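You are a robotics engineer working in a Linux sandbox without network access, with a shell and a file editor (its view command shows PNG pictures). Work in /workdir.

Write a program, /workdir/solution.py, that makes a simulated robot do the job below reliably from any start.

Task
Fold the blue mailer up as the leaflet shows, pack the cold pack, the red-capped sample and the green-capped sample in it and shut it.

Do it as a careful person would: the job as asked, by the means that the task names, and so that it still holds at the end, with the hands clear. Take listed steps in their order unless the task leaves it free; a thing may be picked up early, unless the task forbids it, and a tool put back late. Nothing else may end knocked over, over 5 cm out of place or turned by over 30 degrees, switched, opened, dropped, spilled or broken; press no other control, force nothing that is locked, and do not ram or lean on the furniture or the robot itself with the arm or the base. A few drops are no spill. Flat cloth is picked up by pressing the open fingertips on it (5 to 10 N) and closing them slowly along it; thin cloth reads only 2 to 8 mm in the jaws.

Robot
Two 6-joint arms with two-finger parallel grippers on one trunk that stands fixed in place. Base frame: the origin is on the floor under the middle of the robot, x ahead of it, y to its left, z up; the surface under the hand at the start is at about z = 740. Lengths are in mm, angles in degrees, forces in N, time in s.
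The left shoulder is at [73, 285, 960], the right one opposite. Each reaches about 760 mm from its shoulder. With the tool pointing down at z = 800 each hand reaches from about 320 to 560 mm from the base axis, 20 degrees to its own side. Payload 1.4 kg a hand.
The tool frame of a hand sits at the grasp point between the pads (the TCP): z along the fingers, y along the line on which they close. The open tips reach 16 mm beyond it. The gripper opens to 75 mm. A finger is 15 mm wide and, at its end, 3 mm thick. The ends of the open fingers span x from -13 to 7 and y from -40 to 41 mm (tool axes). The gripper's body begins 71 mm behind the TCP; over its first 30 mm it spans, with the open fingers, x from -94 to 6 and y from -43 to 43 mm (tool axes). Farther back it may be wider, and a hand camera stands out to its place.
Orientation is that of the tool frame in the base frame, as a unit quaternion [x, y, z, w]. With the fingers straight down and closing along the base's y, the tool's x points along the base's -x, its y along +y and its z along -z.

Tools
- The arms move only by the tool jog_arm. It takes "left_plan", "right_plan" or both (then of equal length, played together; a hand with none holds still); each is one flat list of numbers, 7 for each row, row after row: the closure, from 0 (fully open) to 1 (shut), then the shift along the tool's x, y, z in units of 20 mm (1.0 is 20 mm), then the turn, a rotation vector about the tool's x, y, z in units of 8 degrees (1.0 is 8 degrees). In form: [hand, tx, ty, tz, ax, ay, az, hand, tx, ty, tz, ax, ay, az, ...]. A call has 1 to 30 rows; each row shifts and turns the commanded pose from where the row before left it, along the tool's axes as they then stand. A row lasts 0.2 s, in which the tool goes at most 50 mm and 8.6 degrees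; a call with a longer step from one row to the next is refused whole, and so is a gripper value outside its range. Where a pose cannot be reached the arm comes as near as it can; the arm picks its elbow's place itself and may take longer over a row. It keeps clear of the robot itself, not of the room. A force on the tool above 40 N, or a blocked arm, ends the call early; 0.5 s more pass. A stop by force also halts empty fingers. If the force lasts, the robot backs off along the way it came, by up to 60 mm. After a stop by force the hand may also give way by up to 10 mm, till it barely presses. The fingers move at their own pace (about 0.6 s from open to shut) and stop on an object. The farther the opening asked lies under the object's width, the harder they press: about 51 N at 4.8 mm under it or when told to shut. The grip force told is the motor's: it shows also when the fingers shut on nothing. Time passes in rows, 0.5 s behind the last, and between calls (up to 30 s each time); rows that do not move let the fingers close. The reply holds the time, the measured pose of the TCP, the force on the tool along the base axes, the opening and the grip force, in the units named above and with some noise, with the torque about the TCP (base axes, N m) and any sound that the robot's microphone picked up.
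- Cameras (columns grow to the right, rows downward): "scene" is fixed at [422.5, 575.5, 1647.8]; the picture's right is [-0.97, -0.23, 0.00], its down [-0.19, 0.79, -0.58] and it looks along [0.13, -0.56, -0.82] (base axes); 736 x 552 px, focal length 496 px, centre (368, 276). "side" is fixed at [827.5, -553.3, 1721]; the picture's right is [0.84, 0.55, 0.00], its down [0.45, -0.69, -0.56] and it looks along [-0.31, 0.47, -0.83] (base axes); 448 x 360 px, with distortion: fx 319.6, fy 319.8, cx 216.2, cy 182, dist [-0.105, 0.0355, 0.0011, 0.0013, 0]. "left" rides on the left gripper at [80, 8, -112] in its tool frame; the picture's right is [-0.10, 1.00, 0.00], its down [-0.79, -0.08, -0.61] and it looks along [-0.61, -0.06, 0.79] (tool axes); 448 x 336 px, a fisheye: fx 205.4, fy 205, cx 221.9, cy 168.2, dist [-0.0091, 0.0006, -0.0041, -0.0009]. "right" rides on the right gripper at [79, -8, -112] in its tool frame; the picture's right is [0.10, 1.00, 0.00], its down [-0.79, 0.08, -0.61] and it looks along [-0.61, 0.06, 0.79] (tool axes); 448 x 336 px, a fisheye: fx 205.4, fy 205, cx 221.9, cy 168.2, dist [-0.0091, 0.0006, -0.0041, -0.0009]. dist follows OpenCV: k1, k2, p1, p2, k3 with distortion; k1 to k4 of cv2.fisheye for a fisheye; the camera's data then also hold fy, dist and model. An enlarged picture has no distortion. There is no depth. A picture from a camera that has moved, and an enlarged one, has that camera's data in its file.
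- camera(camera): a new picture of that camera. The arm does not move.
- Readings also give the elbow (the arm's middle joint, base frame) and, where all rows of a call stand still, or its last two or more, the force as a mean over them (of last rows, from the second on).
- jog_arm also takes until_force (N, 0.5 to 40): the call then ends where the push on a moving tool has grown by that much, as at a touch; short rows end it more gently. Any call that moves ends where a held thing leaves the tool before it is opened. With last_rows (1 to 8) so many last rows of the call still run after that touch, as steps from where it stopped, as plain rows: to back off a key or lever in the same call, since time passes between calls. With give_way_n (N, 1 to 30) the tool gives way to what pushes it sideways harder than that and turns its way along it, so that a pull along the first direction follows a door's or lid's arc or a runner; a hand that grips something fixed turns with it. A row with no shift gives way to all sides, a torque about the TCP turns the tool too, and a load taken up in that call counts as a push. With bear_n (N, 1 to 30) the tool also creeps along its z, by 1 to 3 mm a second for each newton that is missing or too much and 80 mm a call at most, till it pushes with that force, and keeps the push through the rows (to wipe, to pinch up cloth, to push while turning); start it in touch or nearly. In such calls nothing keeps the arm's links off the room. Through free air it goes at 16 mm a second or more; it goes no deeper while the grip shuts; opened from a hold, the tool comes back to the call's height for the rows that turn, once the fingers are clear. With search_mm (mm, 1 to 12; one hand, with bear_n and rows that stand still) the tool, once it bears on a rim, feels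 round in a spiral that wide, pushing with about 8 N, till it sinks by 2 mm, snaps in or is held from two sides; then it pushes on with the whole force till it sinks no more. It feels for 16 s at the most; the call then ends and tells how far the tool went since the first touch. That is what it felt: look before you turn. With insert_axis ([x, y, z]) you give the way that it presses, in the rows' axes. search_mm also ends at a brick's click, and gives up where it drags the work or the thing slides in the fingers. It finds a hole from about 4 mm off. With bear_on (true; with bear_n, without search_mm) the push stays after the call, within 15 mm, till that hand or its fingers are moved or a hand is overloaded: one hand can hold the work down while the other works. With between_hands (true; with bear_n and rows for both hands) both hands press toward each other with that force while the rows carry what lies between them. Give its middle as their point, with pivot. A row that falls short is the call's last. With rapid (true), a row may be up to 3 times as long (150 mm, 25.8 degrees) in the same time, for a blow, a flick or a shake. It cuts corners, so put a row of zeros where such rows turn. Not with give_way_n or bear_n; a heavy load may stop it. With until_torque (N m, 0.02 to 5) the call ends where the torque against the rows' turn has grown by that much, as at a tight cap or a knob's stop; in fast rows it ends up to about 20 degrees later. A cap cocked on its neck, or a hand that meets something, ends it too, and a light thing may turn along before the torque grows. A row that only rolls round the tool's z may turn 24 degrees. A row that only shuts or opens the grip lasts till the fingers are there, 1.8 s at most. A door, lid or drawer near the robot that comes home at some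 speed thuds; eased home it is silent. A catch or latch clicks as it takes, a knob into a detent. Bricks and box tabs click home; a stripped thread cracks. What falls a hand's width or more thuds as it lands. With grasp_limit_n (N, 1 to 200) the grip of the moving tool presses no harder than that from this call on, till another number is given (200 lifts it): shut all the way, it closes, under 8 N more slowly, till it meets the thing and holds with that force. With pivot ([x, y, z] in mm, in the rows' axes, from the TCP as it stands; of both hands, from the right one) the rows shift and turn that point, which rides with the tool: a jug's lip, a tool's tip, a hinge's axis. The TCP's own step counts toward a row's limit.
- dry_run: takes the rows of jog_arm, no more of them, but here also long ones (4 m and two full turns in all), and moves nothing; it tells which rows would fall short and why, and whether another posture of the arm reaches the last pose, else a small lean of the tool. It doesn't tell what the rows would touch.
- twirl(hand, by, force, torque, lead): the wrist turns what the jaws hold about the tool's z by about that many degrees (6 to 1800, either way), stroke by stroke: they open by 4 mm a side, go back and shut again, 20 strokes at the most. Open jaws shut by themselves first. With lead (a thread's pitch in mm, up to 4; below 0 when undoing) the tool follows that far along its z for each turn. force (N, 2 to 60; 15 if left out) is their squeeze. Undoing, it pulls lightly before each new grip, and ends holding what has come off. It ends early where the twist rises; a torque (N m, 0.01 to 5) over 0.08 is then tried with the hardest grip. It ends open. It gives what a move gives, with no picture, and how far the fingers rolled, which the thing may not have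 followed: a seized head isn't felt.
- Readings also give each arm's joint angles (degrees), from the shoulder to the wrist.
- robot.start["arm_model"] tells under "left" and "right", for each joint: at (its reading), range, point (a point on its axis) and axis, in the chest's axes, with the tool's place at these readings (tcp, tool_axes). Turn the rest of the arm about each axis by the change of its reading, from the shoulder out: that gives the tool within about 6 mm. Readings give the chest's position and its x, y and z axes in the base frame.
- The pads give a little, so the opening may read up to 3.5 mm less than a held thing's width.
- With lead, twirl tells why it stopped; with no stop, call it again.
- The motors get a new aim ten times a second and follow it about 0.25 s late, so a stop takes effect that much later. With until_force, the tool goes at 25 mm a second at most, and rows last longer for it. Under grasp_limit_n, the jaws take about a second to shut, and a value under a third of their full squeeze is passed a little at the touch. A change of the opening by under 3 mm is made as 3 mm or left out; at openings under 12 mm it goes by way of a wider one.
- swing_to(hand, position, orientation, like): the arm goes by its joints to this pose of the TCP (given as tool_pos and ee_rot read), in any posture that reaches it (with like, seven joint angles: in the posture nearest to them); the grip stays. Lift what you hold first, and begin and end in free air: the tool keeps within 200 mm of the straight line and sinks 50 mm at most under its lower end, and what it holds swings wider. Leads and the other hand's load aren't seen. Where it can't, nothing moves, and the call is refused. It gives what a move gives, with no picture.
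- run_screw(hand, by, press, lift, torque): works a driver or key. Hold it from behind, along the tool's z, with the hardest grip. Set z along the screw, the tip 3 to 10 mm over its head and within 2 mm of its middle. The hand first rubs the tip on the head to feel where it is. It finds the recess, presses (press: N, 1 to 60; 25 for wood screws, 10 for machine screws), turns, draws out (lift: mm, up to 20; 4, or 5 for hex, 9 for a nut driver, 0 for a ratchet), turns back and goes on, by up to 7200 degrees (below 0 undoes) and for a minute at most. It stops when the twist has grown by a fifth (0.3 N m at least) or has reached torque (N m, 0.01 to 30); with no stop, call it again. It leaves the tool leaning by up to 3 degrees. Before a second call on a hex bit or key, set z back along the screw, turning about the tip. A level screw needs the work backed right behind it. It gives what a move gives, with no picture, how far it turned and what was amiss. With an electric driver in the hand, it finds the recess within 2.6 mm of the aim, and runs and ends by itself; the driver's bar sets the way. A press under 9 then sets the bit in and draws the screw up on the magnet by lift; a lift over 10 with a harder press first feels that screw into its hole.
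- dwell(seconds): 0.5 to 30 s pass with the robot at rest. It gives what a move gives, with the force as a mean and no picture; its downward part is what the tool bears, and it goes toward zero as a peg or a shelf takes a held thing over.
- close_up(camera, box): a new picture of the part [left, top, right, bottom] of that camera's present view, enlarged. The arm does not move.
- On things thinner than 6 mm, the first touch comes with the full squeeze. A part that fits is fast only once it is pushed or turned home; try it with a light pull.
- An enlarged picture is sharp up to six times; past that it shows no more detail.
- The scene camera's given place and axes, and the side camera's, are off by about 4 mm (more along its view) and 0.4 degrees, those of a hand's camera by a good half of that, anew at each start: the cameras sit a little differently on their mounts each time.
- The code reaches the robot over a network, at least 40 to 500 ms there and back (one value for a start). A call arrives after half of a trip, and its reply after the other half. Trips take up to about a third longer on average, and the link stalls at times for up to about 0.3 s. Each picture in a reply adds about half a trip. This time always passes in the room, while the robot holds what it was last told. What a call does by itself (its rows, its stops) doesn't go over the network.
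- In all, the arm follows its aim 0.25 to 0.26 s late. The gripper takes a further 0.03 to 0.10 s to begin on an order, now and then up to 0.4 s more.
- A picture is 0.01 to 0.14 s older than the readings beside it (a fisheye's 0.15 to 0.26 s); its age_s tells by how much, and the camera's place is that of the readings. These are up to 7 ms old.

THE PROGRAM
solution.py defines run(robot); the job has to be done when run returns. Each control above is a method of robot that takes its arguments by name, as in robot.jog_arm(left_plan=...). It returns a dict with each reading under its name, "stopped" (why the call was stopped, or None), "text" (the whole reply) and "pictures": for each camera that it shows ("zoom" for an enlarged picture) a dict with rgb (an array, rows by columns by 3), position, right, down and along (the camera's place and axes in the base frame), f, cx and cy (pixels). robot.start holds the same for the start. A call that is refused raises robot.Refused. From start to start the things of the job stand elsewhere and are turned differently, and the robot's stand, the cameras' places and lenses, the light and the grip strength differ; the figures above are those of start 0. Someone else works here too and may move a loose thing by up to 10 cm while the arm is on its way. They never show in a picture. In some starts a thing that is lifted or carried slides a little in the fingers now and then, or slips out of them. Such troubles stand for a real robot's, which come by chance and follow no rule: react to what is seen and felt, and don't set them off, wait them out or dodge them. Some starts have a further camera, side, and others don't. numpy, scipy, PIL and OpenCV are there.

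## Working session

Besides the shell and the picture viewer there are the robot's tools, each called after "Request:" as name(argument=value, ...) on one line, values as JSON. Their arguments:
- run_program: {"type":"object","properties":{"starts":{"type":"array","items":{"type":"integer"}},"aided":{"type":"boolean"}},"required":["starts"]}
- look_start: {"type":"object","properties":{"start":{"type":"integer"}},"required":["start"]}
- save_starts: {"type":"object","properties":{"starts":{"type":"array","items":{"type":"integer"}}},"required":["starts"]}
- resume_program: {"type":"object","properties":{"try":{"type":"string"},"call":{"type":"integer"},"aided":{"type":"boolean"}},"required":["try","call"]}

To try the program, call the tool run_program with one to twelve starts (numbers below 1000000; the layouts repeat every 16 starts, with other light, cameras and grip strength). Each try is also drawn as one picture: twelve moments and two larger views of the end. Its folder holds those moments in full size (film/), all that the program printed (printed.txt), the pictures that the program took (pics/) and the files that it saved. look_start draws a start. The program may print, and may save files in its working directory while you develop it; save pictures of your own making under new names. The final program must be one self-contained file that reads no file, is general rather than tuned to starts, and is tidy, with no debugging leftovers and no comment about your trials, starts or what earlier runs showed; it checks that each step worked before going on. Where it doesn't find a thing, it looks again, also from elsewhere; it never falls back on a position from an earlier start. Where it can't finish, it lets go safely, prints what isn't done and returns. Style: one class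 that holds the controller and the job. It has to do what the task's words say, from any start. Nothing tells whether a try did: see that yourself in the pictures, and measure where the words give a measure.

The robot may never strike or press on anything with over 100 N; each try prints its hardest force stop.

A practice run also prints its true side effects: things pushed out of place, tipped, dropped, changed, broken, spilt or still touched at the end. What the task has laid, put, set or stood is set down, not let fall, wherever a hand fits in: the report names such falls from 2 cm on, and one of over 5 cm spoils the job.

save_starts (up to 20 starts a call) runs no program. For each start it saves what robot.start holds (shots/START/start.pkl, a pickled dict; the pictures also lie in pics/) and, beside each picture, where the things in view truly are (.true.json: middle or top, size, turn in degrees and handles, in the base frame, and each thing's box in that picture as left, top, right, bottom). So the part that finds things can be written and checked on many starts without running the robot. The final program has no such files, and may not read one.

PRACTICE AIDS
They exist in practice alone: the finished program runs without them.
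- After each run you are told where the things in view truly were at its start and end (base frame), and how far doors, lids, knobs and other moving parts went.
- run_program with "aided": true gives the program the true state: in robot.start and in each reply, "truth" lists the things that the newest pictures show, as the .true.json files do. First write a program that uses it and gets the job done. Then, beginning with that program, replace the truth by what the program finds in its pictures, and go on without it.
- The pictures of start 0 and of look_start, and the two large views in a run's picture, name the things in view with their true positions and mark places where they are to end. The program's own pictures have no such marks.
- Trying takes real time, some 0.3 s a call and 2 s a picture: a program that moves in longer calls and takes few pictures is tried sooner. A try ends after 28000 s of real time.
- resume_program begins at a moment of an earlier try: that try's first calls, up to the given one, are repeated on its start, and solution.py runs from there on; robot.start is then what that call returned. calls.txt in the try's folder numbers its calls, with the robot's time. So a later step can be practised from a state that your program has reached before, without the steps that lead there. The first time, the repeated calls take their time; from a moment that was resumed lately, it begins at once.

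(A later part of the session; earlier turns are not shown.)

```bash
cd /workdir; cat src/a_geometry.py src/b_arms.py
```

```text
"""Fold the blue mailer, pack the cold pack and both samples in it, and shut it.

Lengths are in mm, angles in degrees, forces in N and torques in N mm. The box frame has its origin on the table under
the middle of the mailer's floor, x toward the lid, y to the left and z up. The arms are soft, so each aim carries the
wrench that the hand is to exert there, and the command is set beyond the aim by as much as that wrench bends the arm.
"""
import re
from collections import namedtuple
from contextlib import suppress
from functools import lru_cache, partial
from operator import itemgetter

import cv2
import numpy as np
from numpy.linalg import norm
from scipy.optimize import least_squares
from scipy.spatial import cKDTree
from scipy.spatial.transform import Rotation

HANDS = ("left", "right")
SIDE = {"left": 1, "right": -1}
OTHER = {"left": "right", "right": "left"}
TABLE = 740.0
Aim = namedtuple("Aim", "tip axes gap wrench", defaults=(0, np.zeros(6)))


def vec(*values):
    return np.array(values, float)


def unit(v):
    return v / (norm(v, axis=-1, keepdims=True) + 1e-12)


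def dot(a, b):
    return np.sum(a * b, -1)


def cos(degrees):
    return np.cos(np.radians(degrees))


def sin(degrees):
    return np.sin(np.radians(degrees))


def turn(v):
    """Rotation matrix of a rotation vector in degrees."""
    return cv2.Rodrigues(np.radians(v))[0]


def turn_of(R):
    """Rotation vector, in degrees, of a matrix or a stack of them."""
    return np.degrees(Rotation.from_matrix(R).as_rotvec())


def about(axis, degrees):
    """Rotation, or a stack of them, about a coordinate axis."""
    i, j = (axis + 1) % 3, (axis + 2) % 3
    R = np.zeros(np.shape(degrees) + (3, 3))
    R[..., axis, axis] = 1
    R[..., i, i] = R[..., j, j] = cos(degrees)
    R[..., j, i], R[..., i, j] = sin(degrees), -sin(degrees)
    return R


def apply(R, v):
    return (R @ np.asarray(v, float)[..., None])[..., 0]


def between(make, *keys):
    """The aims that a function makes of values running evenly from each key to the next."""
    keys = np.array(keys, float)
    return [make(*(a + (b - a) * t)) for a, b in zip(keys, keys[1:]) for t in np.linspace(0, 1, 6)[1:]]


X, Y, Z = 0, 1, 2
AHEAD, LEFT, UP = np.eye(3)
DOWN = np.diag([-1.0, 1.0, -1.0])
TIP = vec(0, 0, 16)

# The arm with its upper arm upright and its forearm and tool pointing ahead.
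JOINT_AXES = (Z, Y, Y, Y, Z, X)
LINKS = vec([20, 0, 41], [0, 0, 264], [245, 0, 60], [74, 0, 0], [35.3, 0, 0], [131, 0, -44])
FLANGE = vec([0, 0, 1], [0, 1, 0], [-1, 0, 0])
LOW, HIGH = vec(-148, -88, -88, -88, -88, -118), vec(148, 118, 85, 88, 88, 118)
STIFFNESS = np.radians(vec(80, 80, 80, 10, 10, 10) * 1000)
# An arm's errors: joint offsets, shift and turn of its base, shift and turn of its camera, wrist sag and backlash.
USUAL_ERRORS = np.r_[np.zeros(18), .6, .18, .05, .08]
ERROR_SPREAD = np.r_[[3] * 6, [6] * 3, [1] * 3, [4] * 3, [.3] * 3, .4, .06, .04, .04]
BACKLASH = [19, 20, 20, 21, 21, 21]
USUAL_FRICTION = vec(.22, .9, .55, .5, .5, .45)
# The hand's corners must stay ahead of the trunk's beam or above it.
BEAM_FRONT, BEAM_TOP = 186, 892
CORNERS = vec([0, 0, 0], [82, 0, -130], *[[x, y, -90] for x in (-94, 6) for y in (-43, 43)])

# Where the box stands best for folding (to either side of the middle) and for shutting.
WORK_PLACE, SHUT_PLACE = vec(415, 60), vec(435, 0)
# The things to pack: length, width and height.
PACK, RED, GREEN = "cold pack", "red-capped sample", "green-capped sample"
SIZES = {PACK: (90, 52, 16), RED: (88, 46, 17), GREEN: (88, 46, 17)}
CARRIER = {PACK: "left", RED: "right", GREEN: "right"}
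CARRY_PITCH, GRIP = 27, vec(-7, 0, 7)
SEEN, SEEN_IN_BOX = .55, .7

# Postures from which a hand views the flat blank: place in the box frame (y toward its own side), rise, roll and pitch.
POSTURES = ((-40, 130, 130, 85, -20, 10), (-90, 170, 80, 60, 0, 10), (-70, 40, 100, 80, 0, 0), (-110, 30, 110, 65, -80, 10),
            (10, 90, 120, 85, 35, 10), (-80, 90, 100, 90, 0, 30), (20, 230, 90, 80, -50, 15), (-60, 40, 170, 70, -70, 30),
            (0, -10, 100, 70, 15, 5), (50, 150, 90, 60, -25, 0), (-80, 150, 150, 50, 0, 20), (-10, 290, 100, 90, -70, 20))


def forward(hand, q):
    """Nominal tool place and axes at joint angles (or a stack of them), with each joint's place and axis."""
    p, R, joints = vec(60, 300 * SIDE[hand], 919) + 0 * q[..., :3], np.eye(3), []
    for i, axis in enumerate(JOINT_AXES):
        R = R @ about(axis, q[..., i])
        joints.append((p, R[..., axis]))
        p = p + R @ LINKS[i]
    return p, R @ FLANGE, joints


def inverse(hand, p, R):
    """Nominal joint angles of a tool pose (or a stack of them), and by how many degrees they keep within reach."""
    wrist = p - apply(R, (44, 0, 166.3)) - (60, 300 * SIDE[hand], 960)
    yaw = np.degrees(np.arctan2(wrist[..., 1], wrist[..., 0]))
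    M = about(Z, -yaw) @ R @ FLANGE.T
    pitch = (np.degrees(np.arctan2(-M[..., 2, 0], M[..., 0, 0])) + 115) % 360 - 115
    sway = np.degrees(np.arcsin(np.clip(M[..., 1, 0], -1, 1)))
    roll = np.degrees(np.arctan2(-M[..., 1, 2], M[..., 1, 1]))
    out, up = norm(wrist[..., :2], axis=-1) - 20 - 74 * cos(pitch), wrist[..., 2] + 74 * sin(pitch)
    upper, fore = norm(LINKS[1]), norm(LINKS[2])
    stretch = (out ** 2 + up ** 2 - upper ** 2 - fore ** 2) / (2 * upper * fore)
    bend = np.degrees(np.arccos(np.clip(stretch, -1, 1)))
    shoulder = np.degrees(np.arctan2(out, up) - np.arctan2(fore * sin(bend), upper + fore * cos(bend)))
    elbow = bend - np.degrees(np.arctan2(LINKS[2, 0], LINKS[2, 2]))
    q = np.stack([yaw, shoulder, elbow, pitch - shoulder - elbow, sway, roll], -1)
    room = np.minimum(np.minimum(q - LOW, HIGH - q).min(-1), bend - 12 - 500 * np.maximum(stretch - 1, 0))
    return q, room


def levers(hand, q):
    """Torque at each joint for each unit of force and torque at the fingertips."""
    p, R, joints = forward(hand, q)
    tip = p + apply(R, TIP)
    return np.stack([np.concatenate([np.cross(axis, tip - place), axis], -1) for place, axis in joints], -2)


def sag(hand, q):
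    """How the gripper's weight loads the wrist's joints."""
    p, R, joints = forward(hand, q)
    weight, load = p + apply(R, (-40, 0, -90)), np.zeros(q.shape)
    for i in (3, 4):
        load[..., i] = dot(np.cross(weight - joints[i][0], -UP), joints[i][1]) / 150
    return load


def tool(along, camera):
    """Tool axes with the fingers along one direction and the camera toward another."""
    z = unit(vec(*along))
    x = unit(vec(*camera) - z * (vec(*camera) @ z))
    return np.array([x, np.cross(z, x), z]).T


def side_tool(side, rise, roll=0, pitch=0):
    """Tool axes that come in from one side at this rise; roll turns the camera inward, pitch points the fingers ahead."""
    return about(Y, -pitch) @ about(X, -side * (90 - rise)) @ about(Z, side * roll) @ DOWN


def extent(R, direction):
    """How far the shut fingertips stand out from their middle in a direction."""
    return 5.75 * abs(R[:, 0] @ direction) + 2 * abs(R[:, 1] @ direction)


@lru_cache(None)
def hand_balls(hand, gap):
    """The gripper as balls (x, y, z, radius) in tool axes, from the fingertips."""
    balls = [(x, y, -90, 13) for x in np.linspace(-84, -4, 6) for y in np.linspace(-33, 33, 5)]
    balls += [(-44, 0, z, 30) for z in range(-116, -190, -18)]
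    balls += [(x, 8 * SIDE[hand], -130, 7) for x in range(-10, 70, 10)] + [(82, 8 * SIDE[hand], -130, 17)]
    for back in (1, 7, 14, 22, 31, 41, 51, 61, 70):
        blade, half = np.interp(back, (0, 51, 61, 68), (-5.5, -52, -70, -95)), np.interp(back, (0, 29, 71), (1.5, 3, 11.5))
        for x in np.linspace(blade + half, 6 - half, 2 + int(-blade / 11)):
            balls += [(x, finger * (gap / 2 + half), -back, half) for finger in (1, -1)]
    return np.array(balls)


# The blank as it lies flat: each panel's parent, its crease (a point and the axis) and its outline, counterclockwise.
PANELS = {
    "floor": (None, None, None, [(-61.5, -98.3), (61.5, -98.3), (61.5, 98.3), (-61.5, 98.3)]),
    "front": ("floor", (-61.5, 0), (0, 1), [(-61.5, 95.6), (-134.4, 95.6), (-134.4, 11), (-126.6, 7.8), (-123.4, 0),
                                            (-126.6, -7.8), (-134.4, -11), (-134.4, -95.6), (-61.5, -95.6)]),
    "back": ("floor", (61.5, 0), (0, -1), [(61.5, -95.6), (134.5, -95.6), (134.5, 95.6), (61.5, 95.6)]),
    "lid": ("back", (134.5, 0), (0, -1), [(134.5, -88), (255.5, -88), (255.5, 88), (134.5, 88)]),
    "tuck": ("lid", (255.5, 0), (0, -1), [(255.5, -83.6), (300, -83.6), (316, -77), (322.4, -61), (322.4, 61), (316, 77),
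                                          (300, 83.6), (255.5, 83.6)]),
    **{(name, side): (parent if parent in ("floor", "front", "back", "lid") else (parent, side), (0, y * side), (side, 0),
                      [(u, v * side) for u, v in outline[::side]])
       for side in (1, -1) for name, parent, y, outline in (
           ("front ear", "front", 95, [(-65, 95), (-69, 152.4), (-116, 152.4), (-130.4, 127.6), (-132.8, 95)]),
           ("back ear", "back", 95, [(132.8, 95), (130.4, 127.6), (116, 152.4), (69, 152.4), (65, 95)]),
           ("wing", "lid", 88, [(248.8, 88), (226.8, 152.4), (189.6, 152.4), (167, 135.6), (151, 119.6), (142, 105.6),
                                (138.4, 88)]),
           ("outer", "floor", 98.3, [(62.8, 98.3), (62.8, 171.3), (-62.8, 171.3), (-62.8, 98.3)]),
           ("top", "outer", 171.3, [(60, 171.3), (60, 178), (-60, 178), (-60, 171.3)]),
           ("inner", "top", 178, [(59, 178), (56, 250), (44, 250), (44, 253), (21, 253), (21, 250), (-21, 250), (-21, 253),
                                  (-44, 253), (-44, 250), (-56, 250), (-59, 178)]))}}
NAMES = list(PANELS)
CHART_CORNER = vec(-140, -260)


def lie(panel, folds):
    """Rotation and shift that take a panel's middle plane from the flat blank to its place in the box frame."""
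    parent, point, axis, _ = PANELS[panel]
    if parent is None:
        return np.eye(3), vec(0, 0, 1.5)
    R, shift = lie(parent, folds)
    Q, point = turn(vec(*axis, 0) * folds.get(panel, 0)), vec(*point, 0)
    return R @ Q, shift + R @ (point - Q @ point)


def folded(folds):
    """The rotations and the shifts of all panels."""
    return tuple(map(np.array, zip(*(lie(panel, folds) for panel in NAMES))))


def crease(stiffness, angle, rest=0):
    """Torque that holds a crease at an angle."""
    return stiffness * max(0, min(angle - rest, .38 * angle + 3.5))


def chart():
    """A map of the flat blank, in millimetres, of the panel that each point belongs to."""
    owner = np.full((520, 470), -1, np.int16)
    for k, panel in enumerate(NAMES):
        cv2.fillPoly(owner, [np.round((PANELS[panel][3] - CHART_CORNER - .5) * 8).astype(np.int32)], k, shift=3)
    return owner


CHART = chart()


def owner(points):
    cell = np.clip(points[..., :2] - CHART_CORNER, 0, (469, 519)).astype(int)
    return CHART[cell[..., 1], cell[..., 0]]


def rims(spacing=7):
    """Points along all outlines: their panels, places, outward directions, and whether the card is cut there."""
    found = []
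    for k, panel in enumerate(NAMES):
        corners = [vec(*corner, 0) for corner in PANELS[panel][3]]
        joined = [i for i, name in enumerate(NAMES) if name == PANELS[panel][0] or PANELS[name][0] == panel]
        for a, b in zip(corners, corners[1:] + corners[:1]):
            count, out = round(norm(b - a) / spacing), unit(np.cross(b - a, UP))
            for i in range(count):
                point = a + (b - a) * (i + .5) / count
                found.append((k, point, out, owner(point + 2 * out) not in joined))
    return tuple(map(np.array, zip(*found)))


RIM_PANEL, RIM_POINT, RIM_OUT, RIM_CUT = rims()
FACE_POINT = np.array([p for p in np.mgrid[-131:322:9, -247:250:9, 0:1].reshape(3, -1).T if owner(p) >= 0], float)
FACE_PANEL = owner(FACE_POINT)


def first_hit(eye, points, turns, shifts):
    """Where the rays from an eye to points first meet a panel, as a share of the way there; infinite if nowhere."""
    start, way = np.einsum("kji,kj->ki", turns, eye - shifts)[:, None], (points - eye) @ turns
    share = -start[..., 2] / (way[..., 2] + 1e-9)
    met = (owner(start + share[..., None] * way) == np.arange(len(NAMES))[:, None]) & (share > 0)
    return np.where(met, share, np.inf).min(0)


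def footprint(name):
    """Points that cover a thing's place on the table, from its middle."""
    return np.mgrid[-.5:.5:13j, -.5:.5:7j, 0:1].reshape(3, -1).T * SIZES[name]


@lru_cache(None)
def stencils(name, yaw):
    """Weights, 2 mm to the cell, for a thing's shape against its surroundings and for where its colour lies."""
    u, v = np.tensordot(about(Z, -yaw)[:2, :2], np.mgrid[-60:61:2, -60:61:2][::-1], 1)
    length, width, _ = SIZES[name]

    def block(start, end, half, more=0):
        return np.clip((np.minimum(np.minimum(u - start, end - u), half - abs(v)) + more) / 3 + .5, 0, 1)

    parts = [(-length / 2, length / 2, width / 2)] if name == PACK else [(-length / 2, 26, width / 2), (26, length / 2, 10)]
    shape, wider = (np.max([block(*part, more) for part in parts], 0) for more in (0, 6))
    mark = block(*parts[-1], -2)
    return np.float32(shape / shape.sum() - .8 * (wider - shape) / (wider - shape).sum()), np.float32(mark / mark.sum())


def project(lens, seen):
    """Pixels of points given in a camera's axes."""
    if lens.get("model") == "fisheye":
        radius = norm(seen[..., :2], axis=-1) + 1e-9
        angle = np.minimum(np.arctan2(radius, seen[..., 2]), 1.6)
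        scale = angle * np.polyval([*lens["dist"][::-1], 1], angle ** 2) / radius
    else:
        scale = 1 / np.maximum(seen[..., 2], 1)
    return seen[..., :2] * scale[..., None] * (lens["f"], lens.get("fy", lens["f"])) + (lens["cx"] - .5, lens["cy"] - .5)


def sample(image, pixels):
    """An image's values at rows of pixels; zero outside it."""
    return cv2.remap(image, pixels.astype(np.float32), None, cv2.INTER_LINEAR)


class Mailer:
    """The controller of both arms, the tracker of the mailer, and the job."""

    def __init__(self, robot):
        self.robot, self.now, self.sounds = robot, robot.start, ""
        self.errors = {hand: USUAL_ERRORS.copy() for hand in HANDS}
        self.friction = {hand: USUAL_FRICTION.copy() for hand in HANDS}
        self.droop = {hand: np.zeros(6) for hand in HANDS}
        self.command, self.wanted, self.slip, self.goal, self.mount = {}, {}, {}, {}, {}
        self.centre, self.yaw, self.folds = vec(400, 0, TABLE), 0.0, dict.fromkeys(NAMES[1:], 0.0)
        self.near = self.far = self.load = self.calibrated = None
        self.things, self.packed = {}, {}
        for hand in HANDS:
            self.settle(hand, 75)
            (p, R), picture = self.reading(hand), robot.start["pictures"][hand]
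            self.mount[hand] = (R.T @ (picture["position"] - p) - TIP,
                                R.T @ np.array([picture[axis] for axis in ("right", "down", "along")]).T)

    # The arms

    def reading(self, hand):
        return vec(*self.now[hand + "_tool_pos"]), Rotation.from_quat(self.now[hand + "_ee_rot"]).as_matrix()

    def angles(self, hand):
        return inverse(hand, *self.reading(hand))[0]

    def opening(self, hand):
        return self.now[hand + "_finger_gap"]

    def model(self, hand, q, slip, errors=None):
        """Where the fingertips and the tool's axes truly are at joint readings q, reached in the directions of slip."""
        e = self.errors[hand] if errors is None else errors
        p, R, _ = forward(hand, q + e[:6] + e[18] * sag(hand, q) - slip * e[BACKLASH])
        Q, middle = turn(e[9:12]), vec(400, 0, TABLE)
        return apply(Q, p + apply(R, TIP) - middle) + middle + e[6:9], Q @ R

    def pose(self, hand):
        return self.model(hand, self.angles(hand), self.slip[hand])

    def solve(self, hand, aims):
        """Joint readings that put a hand at aims, and the room that they leave to its limits and to the trunk."""
        tips, axes, e = np.array([aim.tip for aim in aims]), np.array([aim.axes for aim in aims]), self.errors[hand]
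        Q, middle = turn(e[9:12]), vec(400, 0, TABLE)
        q, room = inverse(hand, (tips - apply(axes, TIP) - middle - e[6:9]) @ Q + middle, Q.T @ axes)
        q = q - e[:6] - e[18] * sag(hand, q)
        p, R, _ = forward(hand, q)
        corners = p[:, None] + (CORNERS + TIP) @ R.transpose(0, 2, 1)
        beam = np.maximum(corners[..., 0] - BEAM_FRONT, corners[..., 2] - BEAM_TOP).min(1)
        return q, np.min([room + 8, inverse(hand, p, R)[1], beam / 2], 0)

    def room(self, hand, *aims):
        return self.solve(hand, aims)[1].min()

    def settle(self, hand, gap):
        """Take the measured pose for the commanded one, as the robot does after a stop."""
        self.command[hand], self.wanted[hand], self.slip[hand] = self.reading(hand), self.angles(hand), np.zeros(6)
        self.goal[hand] = Aim(*self.pose(hand), gap)

    def renew_command(self, hand):
        """After a row that fell short the commanded pose is unknown: set it to the measured one."""
        self.now = self.robot.swing_to(hand=hand, position=self.now[hand + "_tool_pos"], orientation=self.now[hand + "_ee_rot"],
                                       like=self.now[hand + "_joint angles"])
        self.settle(hand, self.goal[hand].gap)

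    def spaced(self, speed, paths):
        """Paths of aims cut into equally many steps, each short enough for one row."""
        last, steps = self.goal, {hand: [] for hand in paths}
        for k in range(max(map(len, paths.values()))):
            ahead = {hand: path[min(k, len(path) - 1)] for hand, path in paths.items()}
            swing = {hand: turn_of(last[hand].axes.T @ ahead[hand].axes) for hand in paths}
            count = max(int(np.ceil(max(norm(ahead[hand].tip - last[hand].tip) / (speed * .2), .5,
                                        norm(ahead[hand].wrench[:3] - last[hand].wrench[:3]) / 2.5,
                                        norm(swing[hand]) / min(6, speed / 5)) - 1e-6)) for hand in paths)
            for hand in paths:
                a, b = last[hand], ahead[hand]
                steps[hand] += [Aim(a.tip + (b.tip - a.tip) * t, a.axes @ turn(swing[hand] * t), a.gap + (b.gap - a.gap) * t,
                                    a.wrench + (b.wrench - a.wrench) * t) for t in np.arange(1, count + 1) / count]
            last = ahead
        return steps

    def rows(self, hand, aims):
        """One row for each aim, allowing for the wrench and the joints' friction, each with the state that it leaves."""
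        q, room = self.solve(hand, aims)
        if room.min() < 1:
            raise RuntimeError(f"the {hand} hand cannot reach {aims[room.argmin()].tip.round()}")
        q = q + apply(levers(hand, q), [aim.wrench for aim in aims]) / STIFFNESS
        wanted, slip, (p, R), rows = self.wanted[hand], self.slip[hand], self.command[hand], []
        for angles, aim in zip(q, aims):
            slip, wanted = np.clip(slip + (angles - wanted) / .15, -1, 1), angles
            beyond = slip * (self.friction[hand] + self.errors[hand][BACKLASH]) + self.droop[hand]
            place, axes, _ = forward(hand, np.clip(angles + beyond, LOW, HIGH))
            shift, swing = R.T @ (place - p), turn_of(R.T @ axes)
            shift, swing = unit(shift) * min(norm(shift), 49), unit(swing) * min(norm(swing), 8.5)
            p, R = p + R @ shift, R @ turn(swing)
            rows.append(([1 - aim.gap / 75, *shift / 20, *swing / 8], (wanted, slip, (p, R), aim)))
        return rows

    def move(self, speed, paths, grip=None, stops=2):
        """Take hands through their paths of aims; after a stop, go on from where they are."""
        steps = self.spaced(speed, paths)
        plans = {hand: self.rows(hand, aims) for hand, aims in steps.items()}
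        count = len(next(iter(plans.values())))
        size = int(np.ceil(count / np.ceil(count / 30)))
        for first in range(0, count, size):
            part = {hand: rows[first:first + size] for hand, rows in plans.items()}
            call = {hand + "_plan": [float(x) for row, _ in rows for x in row] for hand, rows in part.items()}
            self.now = self.robot.jog_arm(**call, **({"grasp_limit_n": grip} if grip else {}))
            self.sounds += "".join(re.findall("heard:.*", self.now["text"]))
            if self.now["stopped"]:
                row = re.search(r"row (\d+)", self.now["stopped"])
                done = min(count - 1, first + (int(row[1]) - 1 if row else 0))
                rest = {hand: steps[hand][done:] if hand in steps else [self.goal[hand]] for hand in HANDS}
                for hand in HANDS:
                    self.settle(hand, rest[hand][0].gap)
                if not stops:
                    raise RuntimeError("the arms were " + self.now["stopped"])
                return self.move(speed, rest, grip, stops - 1)
            for hand, rows in part.items():
                self.wanted[hand], self.slip[hand], self.command[hand], self.goal[hand] = rows[-1][1]
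            short = [hand for hand in part if hand + " hand out of reach" in self.now["text"]]
            for hand in short:
                self.renew_command(hand)
            if short and first + size < count:
                return self.move(speed, {hand: aims[first + size:] for hand, aims in steps.items()}, grip, stops)

    def go(self, hand, speed, *aims, grip=None):
        self.move(speed, {hand: aims}, grip)

    def braced(self, hand, speed, *aims):
        """Move one hand while the other, which holds the box down, takes up its push."""
        held = self.goal[OTHER[hand]]
        self.move(speed, {hand: aims, OTHER[hand]: [held._replace(wrench=np.r_[-.8 * aim.wrench[:2], held.wrench[2:]])
                                                    for aim in aims]})

    def press_to(self, hand, aim, direction):
        """Push harder or softer along a direction until the fingertips are at the aim."""
        direction = self.axes @ direction
        for _ in range(3):
            short = (aim.tip - self.pose(hand)[0]) @ direction
            if abs(short) < 1:
                break
            lever = levers(hand, self.angles(hand))[:, :3] @ direction
            more = np.clip(short / np.radians(lever @ (lever / STIFFNESS)), -2, 2)
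            aim = aim._replace(wrench=aim.wrench + np.r_[direction * more, 0, 0, 0])
            self.braced(hand, 60, aim)

    def wait(self, seconds):
        self.now = self.robot.dwell(seconds=seconds)
        self.sounds += "".join(re.findall("heard:.*", self.now["text"]))

    def pinch(self, aims, grip=30):
        """Shut hands at their aims, and tell whether each has card between its fingers."""
        self.move(40, {hand: [aim] for hand, aim in aims.items()}, grip)
        self.wait(.6)
        return all(.8 < self.opening(hand) < 7 for hand in aims)

    def let_go(self, hand, gap, back=45):
        """Take the load off a hand, open it, and draw it back along its fingers."""
        self.go(hand, 60, self.shifted(hand), *[self.shifted(hand, gap=gap)] * 4, self.shifted(hand, back=back, gap=gap))

    def lift_off(self, hand, height=14):
        self.go(hand, 60, self.shifted(hand), self.shifted(hand, UP * height))

    # Aims and routes

    @property
    def axes(self):
        return about(Z, self.yaw)

    def at(self, place, axes, gap=0, force=(0, 0, 0), torque=(0, 0, 0), finger=0):
        """An aim given in the box frame; with finger 1 or -1 the place is that of one fingertip."""
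        offset = axes[:, 1] * finger * gap / 2
        wrench = np.r_[self.axes @ force, self.axes @ (torque + np.cross(offset, force))]
        return Aim(self.centre + self.axes @ (place - offset), self.axes @ axes, gap, wrench)

    def shifted(self, hand, shift=(0, 0, 0), back=0, gap=None):
        """A hand's present aim without its wrench, shifted in the box's axes and drawn back along the fingers."""
        tip, axes, present, _ = self.goal[hand]
        return Aim(tip + self.axes @ shift - axes[:, 2] * back, axes, present if gap is None else gap)

    def eased(self, hand, aim):
        """An aim, with the fingers leaning away from the shoulder as far as it takes to reach it."""
        axis = unit(np.cross(aim.tip - vec(60, 300 * SIDE[hand], 0), UP))
        aims = [aim._replace(axes=turn(axis * lean) @ aim.axes) for lean in range(0, 60, 3)]
        return aims[np.argmax(np.minimum(self.solve(hand, aims)[1], 9))]

    def easiest(self, hand, make, choices):
        """The first choice whose aims are well within reach, or else the one that leaves the most room."""
        return max(choices, key=lambda choice: min(12, self.room(hand, *make(choice))))

    def balls(self, hand, aims, arm=True):
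        """The gripper, and the arm, at each of some aims as balls: their middles and radii."""
        local = [hand_balls(hand, 3 * round(aim.gap / 3)) for aim in aims]
        middles, radii = np.array([aim.tip + ball[:, :3] @ aim.axes.T for aim, ball in zip(aims, local)]), local[0][:, 3]
        if arm:
            joints = forward(hand, self.solve(hand, aims)[0])[2]
            places = [place[:, None] for place, _ in joints[1:5]] + [(joints[4][0] + 78 * joints[4][1])[:, None]]
            share = np.linspace(0, 1, 9)[:, None]
            middles = np.concatenate([middles, *(a + (b - a) * share for a, b in zip(places, places[1:]))], 1)
            radii = np.r_[radii, [40] * 27, [35] * 9]
        return middles, radii

    def clearance(self, hand, aims):
        """How far a hand at each of some aims keeps from the box and the table, and a third as far from the other arm."""
        turns, shifts = folded(self.folds)
        card = self.centre + (apply(turns[FACE_PANEL], FACE_POINT) + shifts[FACE_PANEL]) @ self.axes.T
        middles, radii = self.balls(hand, aims)
        (others,), other_radii = self.balls(OTHER[hand], [self.goal[OTHER[hand]]])
        gaps = [cKDTree(card).query(middles)[0] - 3 - radii, middles[..., 2] - TABLE - radii]
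        for group in (other_radii < 20, other_radii >= 20):
            apart, nearest = cKDTree(others[group]).query(middles)
            gaps.append((apart - other_radii[group][nearest] - radii) / 3)
        return np.min(gaps, (0, 2))

    def leg(self, hand, a, b):
        """Aims from a to b with the joints turning evenly, and the fingertips on a straight line where that is in reach."""
        p, q = self.solve(hand, (a, b))[0]
        shares = np.linspace(0, 1, 2 + int(max(abs(q - p).max() / 6, norm(b.tip - a.tip) / 25)))[1:-1]
        curved = [Aim(*self.model(hand, p + (q - p) * t, np.zeros(6)), a.gap + (b.gap - a.gap) * t) for t in shares] + [b]
        straight = [aim._replace(tip=a.tip + (b.tip - a.tip) * t) for t, aim in zip(shares, curved)] + [b]
        return straight if self.room(hand, *straight) > 2 else curved

    def travel(self, hand, aim, speed=250, margin=18):
        """Go through free air to an aim, by the first of several routes that keeps clear of everything."""
        if self.goal[hand].wrench[2] < -3:
            self.lift_off(hand)
        start, best = self.shifted(hand), (-np.inf, None)
        ends = np.minimum(self.clearance(hand, (start, aim)) - 3, margin)
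        for height, out in ((0, 0), (70, 0), (110, 0), (150, 0), (150, 70), (190, 0), (110, 150), (190, 150), (240, 80), (300, 0)):
            over = [self.eased(hand, end._replace(tip=end.tip + (0, out * SIDE[hand], max(0, TABLE + height - end.tip[2]))))
                    for end in (start, aim)]
            for stops in ([start, *over, aim], [start, over[1], aim], [start, over[0], aim])[:3 if height else 1]:
                route = [step for a, b in zip(stops, stops[1:]) if norm(b.tip - a.tip) > 1 or b is aim
                         for step in self.leg(hand, a, b)]
                tips = np.array([step.tip for step in route])
                needed = np.minimum(*(least + norm(tips - end.tip, axis=1) / 6 for least, end in zip(ends, (start, aim))))
                spare = min((self.clearance(hand, route) - np.minimum(needed, margin)).min(), 50 * (self.room(hand, *route) - 2))
                best = max(best, (spare, route), key=lambda pair: pair[0])
                if spare >= 0:
                    return self.go(hand, speed, *route)
        if best[0] < -12:
            raise RuntimeError(f"the {hand} hand finds no free way to {aim.tip.round()}")
        self.go(hand, speed / 2, *best[1])

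    def park(self, hand):
        """Put a hand out of the way, from where its camera overlooks the box."""
        side = SIDE[hand]
        tip = vec(self.centre[0], self.centre[1] + 285 * side, TABLE + 150)
        if norm(tip - self.goal[hand].tip) > 15:
            self.travel(hand, self.eased(hand, Aim(tip, side_tool(side, 55, roll=-10, pitch=30), self.goal[hand].gap)))
```

```bash
cd /workdir; cat src/c_eyes.py
```

```text
    # Seeing the mailer

    def camera_pose(self, hand, tip, axes, errors=None):
        e, (place, frame) = self.errors[hand] if errors is None else errors, self.mount[hand]
        return tip + apply(axes, place + e[12:15]), axes @ turn(e[15:18]) @ frame

    def view(self, hand):
        """A picture from a hand's camera, with its true pose, its blue parts, and the parts that the arms leave free."""
        picture = self.robot.camera(camera=hand)["pictures"][hand]
        eye, frame = self.camera_pose(hand, *self.pose(hand))
        colour = cv2.GaussianBlur(picture["rgb"].astype(np.float32), (0, 0), .6)
        free = np.zeros(colour.shape[:2], np.float32)
        cv2.circle(free, (round(picture["cx"]), round(picture["cy"])), round(picture["f"] * 1.04), 1, -1)
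        for arm in HANDS:
            (middles,), radii = self.balls(arm, [Aim(*self.pose(arm), self.opening(arm))], arm != hand)
            seen = (middles - eye) @ frame
            sizes = picture["f"] * (radii + (4 if arm == hand else 7)) / norm(seen, axis=1)
            for pixel, size in zip(project(picture, seen)[seen[:, 2] > 15], sizes[seen[:, 2] > 15]):
                cv2.circle(free, tuple(pixel.round().astype(int).tolist()), round(size), 0, -1)
        blueness = np.log((colour[..., 2] + 5) / (colour[..., 0] + 5))
        return dict(lens=picture, eye=eye, frame=frame, colour=colour, red=colour[..., 0].copy(), free=free,
                    blue=np.clip((blueness - .12) / .25, 0, 1), slack=1 + norm(self.goal[hand].wrench[:3]) / 4)

    def showing(self, view, folds):
        """The rim points that a view should show: which, where on the card, at what pixels, facing which way in the
        picture, and whether as a pale cut edge before other card rather than as the outline against the table."""
        turns, shifts = folded(folds)
        eye, frame = (view["eye"] - self.centre) @ self.axes, self.axes.T @ view["frame"]
        R = turns[RIM_PANEL]
        point, out, normal = apply(R, RIM_POINT) + shifts[RIM_PANEL], apply(R, RIM_OUT), R[..., 2]
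        distance, ray = norm(point - eye, axis=1), unit(point - eye)
        across = unit(np.cross(np.cross(out, normal), ray))
        across *= np.sign(dot(across, out))[:, None]
        lift, step = 1.5 * np.sign(dot(normal, across)), across * (4 * distance / view["lens"]["f"])[:, None]
        corner = point + normal * lift[:, None]
        own, inside, outside = (first_hit(eye, p, turns, shifts) for p in (point - 2 * out, corner - 3 * across - step, corner + step))
        line = np.isfinite(outside)
        shown = (own > 1 - 2.5 / distance) & np.isfinite(inside)
        shown &= np.where(line, RIM_CUT & (dot(out, ray) < -.3), abs(dot(normal, ray)) > .15)
        lift[line] = 0
        pixel, along, beyond = (project(view["lens"], (point + normal * lift[:, None] + way - eye) @ frame)
                                for way in (0, np.cross(out, normal), across))
        facing = unit((along - pixel)[:, ::-1] * (1, -1))
        facing *= np.sign(dot(facing, beyond - pixel))[:, None]
        shown &= sample(view["free"], pixel[None])[0] > .9
        return RIM_PANEL[shown], (RIM_POINT + UP * lift[:, None])[shown], pixel[shown], facing[shown], line[shown]

    @staticmethod
    def strengths(view, pixel, facing, line, width):
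        """How strongly the picture shows each expected rim at offsets across it, and these offsets."""
        offsets = np.arange(-width - 4, width + 4.1, .5)
        if not len(pixel):
            return np.zeros((0, len(offsets) - 16)), offsets[8:-8]
        strip = pixel[:, None] + offsets[:, None] * facing[:, None]
        red, blue, free = (sample(view[name], strip) for name in ("red", "blue", "free"))

        def moved(values, pixels):
            return values[:, 8 + int(2 * pixels):len(offsets) - 8 + int(2 * pixels)]

        step = (moved(red, .5) - moved(red, -.5)) / (moved(red, 3) + 10) * (1 - moved(blue, 3))
        step *= moved(red, 3) > 1.5 * moved(red, -4)
        ridge = (moved(red, 0) - np.maximum(moved(red, -3), moved(red, 3))) / (moved(red, 0) + 10) * moved(blue, 4) * .6
        return np.where(line[:, None], ridge, step) * moved(blue, -4) * moved(free, 0), offsets[8:-8]

    def support(self, views, folds, width=1.5):
        """How many rim points the views bear out, and how many they should show; crowded points count for less."""
        found = expected = 0
        for view in views:
            _, _, pixel, facing, line = self.showing(view, folds)
            strength = self.strengths(view, pixel, facing, line, width)[0].max(1)
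            weight = 1 / np.exp(-(norm(pixel[:, None] - pixel, axis=2) / 3) ** 2).sum(1)
            found, expected = found + weight @ np.clip(strength / .12, 0, 1), expected + weight.sum()
        return found, expected

    def fit(self, views, widths, spread, roam=15):
        """Fit the box's place, the folds named in spread, and each camera's small errors to the rims in the views."""
        names, count = list(spread), 3 + len(spread)
        scale = np.r_[roam, roam, roam / 3, [spread[name] for name in names],
                      *(view["slack"] * vec(1, 1, 1, .25, .25, .25) for view in views)]
        x, start = np.zeros(len(scale)), (self.centre, self.yaw, dict(self.folds), [(v["eye"], v["frame"]) for v in views])

        def assume(values):
            self.centre, self.yaw = start[0] + (*values[:2], 0), start[1] + values[2]
            self.folds = {**start[2], **{name: start[2][name] + values[3 + i] for i, name in enumerate(names)}}
            for view, (eye, frame), error in zip(views, start[3], values[count:].reshape(-1, 6)):
                view["eye"], view["frame"] = eye + error[:3], turn(error[3:]) @ frame

        def misses(values):
            assume(values)
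            turns, shifts = folded(self.folds)
            parts = []
            for view, (panel, point, target, facing) in zip(views, matches):
                place = self.centre + (apply(turns[panel], point) + shifts[panel]) @ self.axes.T
                parts.append(dot(target - project(view["lens"], (place - view["eye"]) @ view["frame"]), facing))
            return np.concatenate(parts)

        for width in widths:
            matches = []
            for view in views:
                panel, point, pixel, facing, line = self.showing(view, self.folds)
                strength, offsets = self.strengths(view, pixel, facing, line, width)
                peak = offsets[np.argmax(strength * (1 - .4 * abs(offsets) / width), 1)]
                weight = np.maximum(strength, 1e-6) ** 2 * (abs(offsets - peak[:, None]) < 1.6)
                target, good = pixel + facing * (weight @ offsets / weight.sum(1))[:, None], strength.max(1) > .07
                matches.append((panel[good], point[good], target[good], facing[good]))
            miss = misses(x)
            slopes = np.array([(miss - misses(x + nudge)) / .02 for nudge in np.eye(len(x)) * .02]).T
            for _ in range(3):
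                miss = misses(x)
                weighted = slopes.T / (1 + (miss / (.3 + width / 4)) ** 2) ** 2 / (1 + width / 4)
                x = x + np.linalg.solve(weighted @ slopes + np.diag(scale ** -2.), weighted @ miss - x / scale ** 2)
            assume(x)

    def search(self, views, reach, turning):
        """Put the box where, within a reach and a turn of where it was, the most of it falls on blue in the views."""
        turns, shifts = folded(self.folds)
        card = (apply(turns[FACE_PANEL], FACE_POINT) + shifts[FACE_PANEL])[::9]
        for reach, turning in ((reach, turning), (reach / 7, turning / 3)):
            steps = np.linspace(-reach, reach, 21)
            centres, best = self.centre + np.array([(x, y, 0) for x in steps for y in steps]), (-np.inf,)
            for yaw in self.yaw + np.linspace(-turning, turning, 9):
                places = centres[:, None] + card @ about(Z, yaw).T
                score = sum(sample((view["blue"] - .6) * view["free"], project(view["lens"], (places - view["eye"]) @ view["frame"]))
                            for view in views).sum(1)
                best = max(best, (score.max(), tuple(centres[score.argmax()]), yaw))
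            self.centre, self.yaw = vec(*best[1]), best[2]

    def track(self, views, ranges):
        """Fit the box to views, trying each fold in ranges over its range; tells what share of the rims then agree."""
        def agreement(name, angle):
            found, expected = self.support(views, {**self.folds, name: angle}, 2)
            return found - .45 * expected - .04 * abs(angle - ranges[name][1])

        self.fit(views, (12, 6, 3), {})
        for widths in ((5, 3), (3, 2)):
            for name, (least, _, most) in ranges.items():
                self.folds[name] = max([self.folds[name], *range(round(least), round(most) + 1, 3)], key=partial(agreement, name))
            self.fit(views, widths, {name: 6 if name in ranges else 2 for name, angle in self.folds.items() if angle or name in ranges})
        found, expected = self.support(views, self.folds)
        return found / (expected + 6)

    def look(self, ranges=None):
        """Find the box's place and folds anew with both hands' cameras; search for it if it is not where it was."""
        views, known, fits = [self.view(hand) for hand in HANDS], (self.centre, self.yaw, self.folds), []
        for reach in (0, 30, 70, 140):
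            self.centre, self.yaw, self.folds = *known[:2], dict(known[2])
            if reach:
                self.search(views, reach, reach / 4)
            share = self.track([dict(view) for view in views], ranges or {})
            fits.append((share - .04 * bool(reach), (self.centre, self.yaw, self.folds)))
            if share > .72:
                break
        share, (self.centre, self.yaw, self.folds) = max(fits + [(.4, known)], key=itemgetter(0))
        if share <= .4:
            raise RuntimeError("the mailer does not look as it should")

    def approach(self, hands, make):
        """Take hands to aims that depend on the box's place, and follow the box if it has been moved meanwhile."""
        for _ in range(3):
            centre = self.centre
            for hand in hands:
                self.travel(hand, make(hand))
            self.look()
            if norm(self.centre - centre) < 8:
                return

    def take(self, hands, make, gap, grip=30):
        """Pinch card at aims that depend on the box's place, coming along the fingers; after a miss, look and try again."""
        def opened(hand, back=0):
            tip, axes, _, _ = make(hand)
            return Aim(tip - axes[:, 2] * back, axes, gap)

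        for _ in range(3):
            self.approach(hands, lambda hand: self.eased(hand, opened(hand, 45)))
            self.move(70, {hand: [opened(hand)] for hand in hands})
            if self.pinch({hand: make(hand) for hand in hands}, grip):
                return
            for hand in hands:
                self.let_go(hand, gap)
        raise RuntimeError("the fingers miss the card")

    def calibrate(self):
        """Find the flat blank, and learn each arm's errors and friction from views of it in many postures."""
        self.search([self.view(hand) for hand in HANDS], 220, 24)
        for hand in sorted(HANDS, key=lambda hand: -abs(self.goal[hand].tip[1])):
            self.park(hand)
        views, lags = {hand: [] for hand in HANDS}, {hand: [] for hand in HANDS}
        for hand in HANDS:
            side = SIDE[hand]
            for x, y, z, rise, roll, pitch in POSTURES:
                def posture(more):
                    return [self.at((x + more, y * side, z), side_tool(side, rise, roll, pitch + more / 2), 75)]

                aim, = posture(self.easiest(hand, posture, range(0, 80, 16)))
                if self.room(hand, aim) < 5:
                    continue
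                self.travel(hand, aim)
                lags[hand].append((self.slip[hand], inverse(hand, *self.command[hand])[0] - self.angles(hand)))
                view = {**self.view(hand), "slack": 20}
                self.fit([view], (30, 30, 22, 14, 8, 4, 3, 3)[3 * (len(views[hand]) > 3):], {}, roam=.01)
                found, expected = self.support([view], self.folds)
                if found > max(40, .55 * expected):
                    views[hand].append((self.angles(hand), self.slip[hand], (view["eye"] - self.centre) @ self.axes,
                                        self.axes.T @ view["frame"]))
                    if len(views[hand]) in (1, 4):
                        self.learn_errors(views)
            self.park(hand)
            if len(views[hand]) < 7 or self.learn_errors(views) > 2.5:
                self.errors = {hand: USUAL_ERRORS.copy() for hand in HANDS}
                return
            slips, lag = map(np.array, zip(*lags[hand]))
            for joint, usual in enumerate(USUAL_FRICTION):
                terms = np.r_[np.c_[slips[:, joint], np.ones(len(slips))], np.eye(2)]
                self.friction[hand][joint], self.droop[hand][joint] = np.linalg.lstsq(terms, np.r_[lag[:, joint], usual, 0], rcond=None)[0]
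        self.calibrated = True

    def learn_errors(self, views):
        """Fit both arms' errors and the blank's place to the cameras' poses as seen from the blank."""
        data = {hand: tuple(map(np.array, zip(*found))) for hand, found in views.items() if found}

        def misses(x):
            axes, parts = about(Z, x[2]), [(x[3:].reshape(2, -1) - USUAL_ERRORS) / ERROR_SPREAD]
            for hand, errors in zip(HANDS, x[3:].reshape(2, -1)):
                if hand in data:
                    q, slip, eyes, frames = data[hand]
                    eye, frame = self.camera_pose(hand, *self.model(hand, q, slip, errors), errors)
                    swing = turn_of(axes @ frames @ frame.transpose(0, 2, 1))
                    shift = eyes @ axes.T + (*x[:2], TABLE) - eye + np.cross(np.radians(swing), frame[..., 2] * 150)
                    parts += [shift / .6, swing / .15]
            return np.concatenate([part.ravel() for part in parts])

        x = least_squares(misses, np.r_[self.centre[:2], self.yaw, *self.errors.values()], loss="soft_l1", f_scale=2,
                          x_scale=np.r_[5, 5, 1, ERROR_SPREAD, ERROR_SPREAD], ftol=1e-5, max_nfev=40).x
        self.centre, self.yaw, self.errors = vec(*x[:2], TABLE), x[2], dict(zip(HANDS, x[3:].reshape(2, -1)))
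        for hand in HANDS:
            self.goal[hand] = Aim(*self.model(hand, self.wanted[hand], np.zeros(6)), self.goal[hand].gap)
        return np.sqrt(np.mean(misses(x)[2 * len(USUAL_ERRORS):] ** 2))
```

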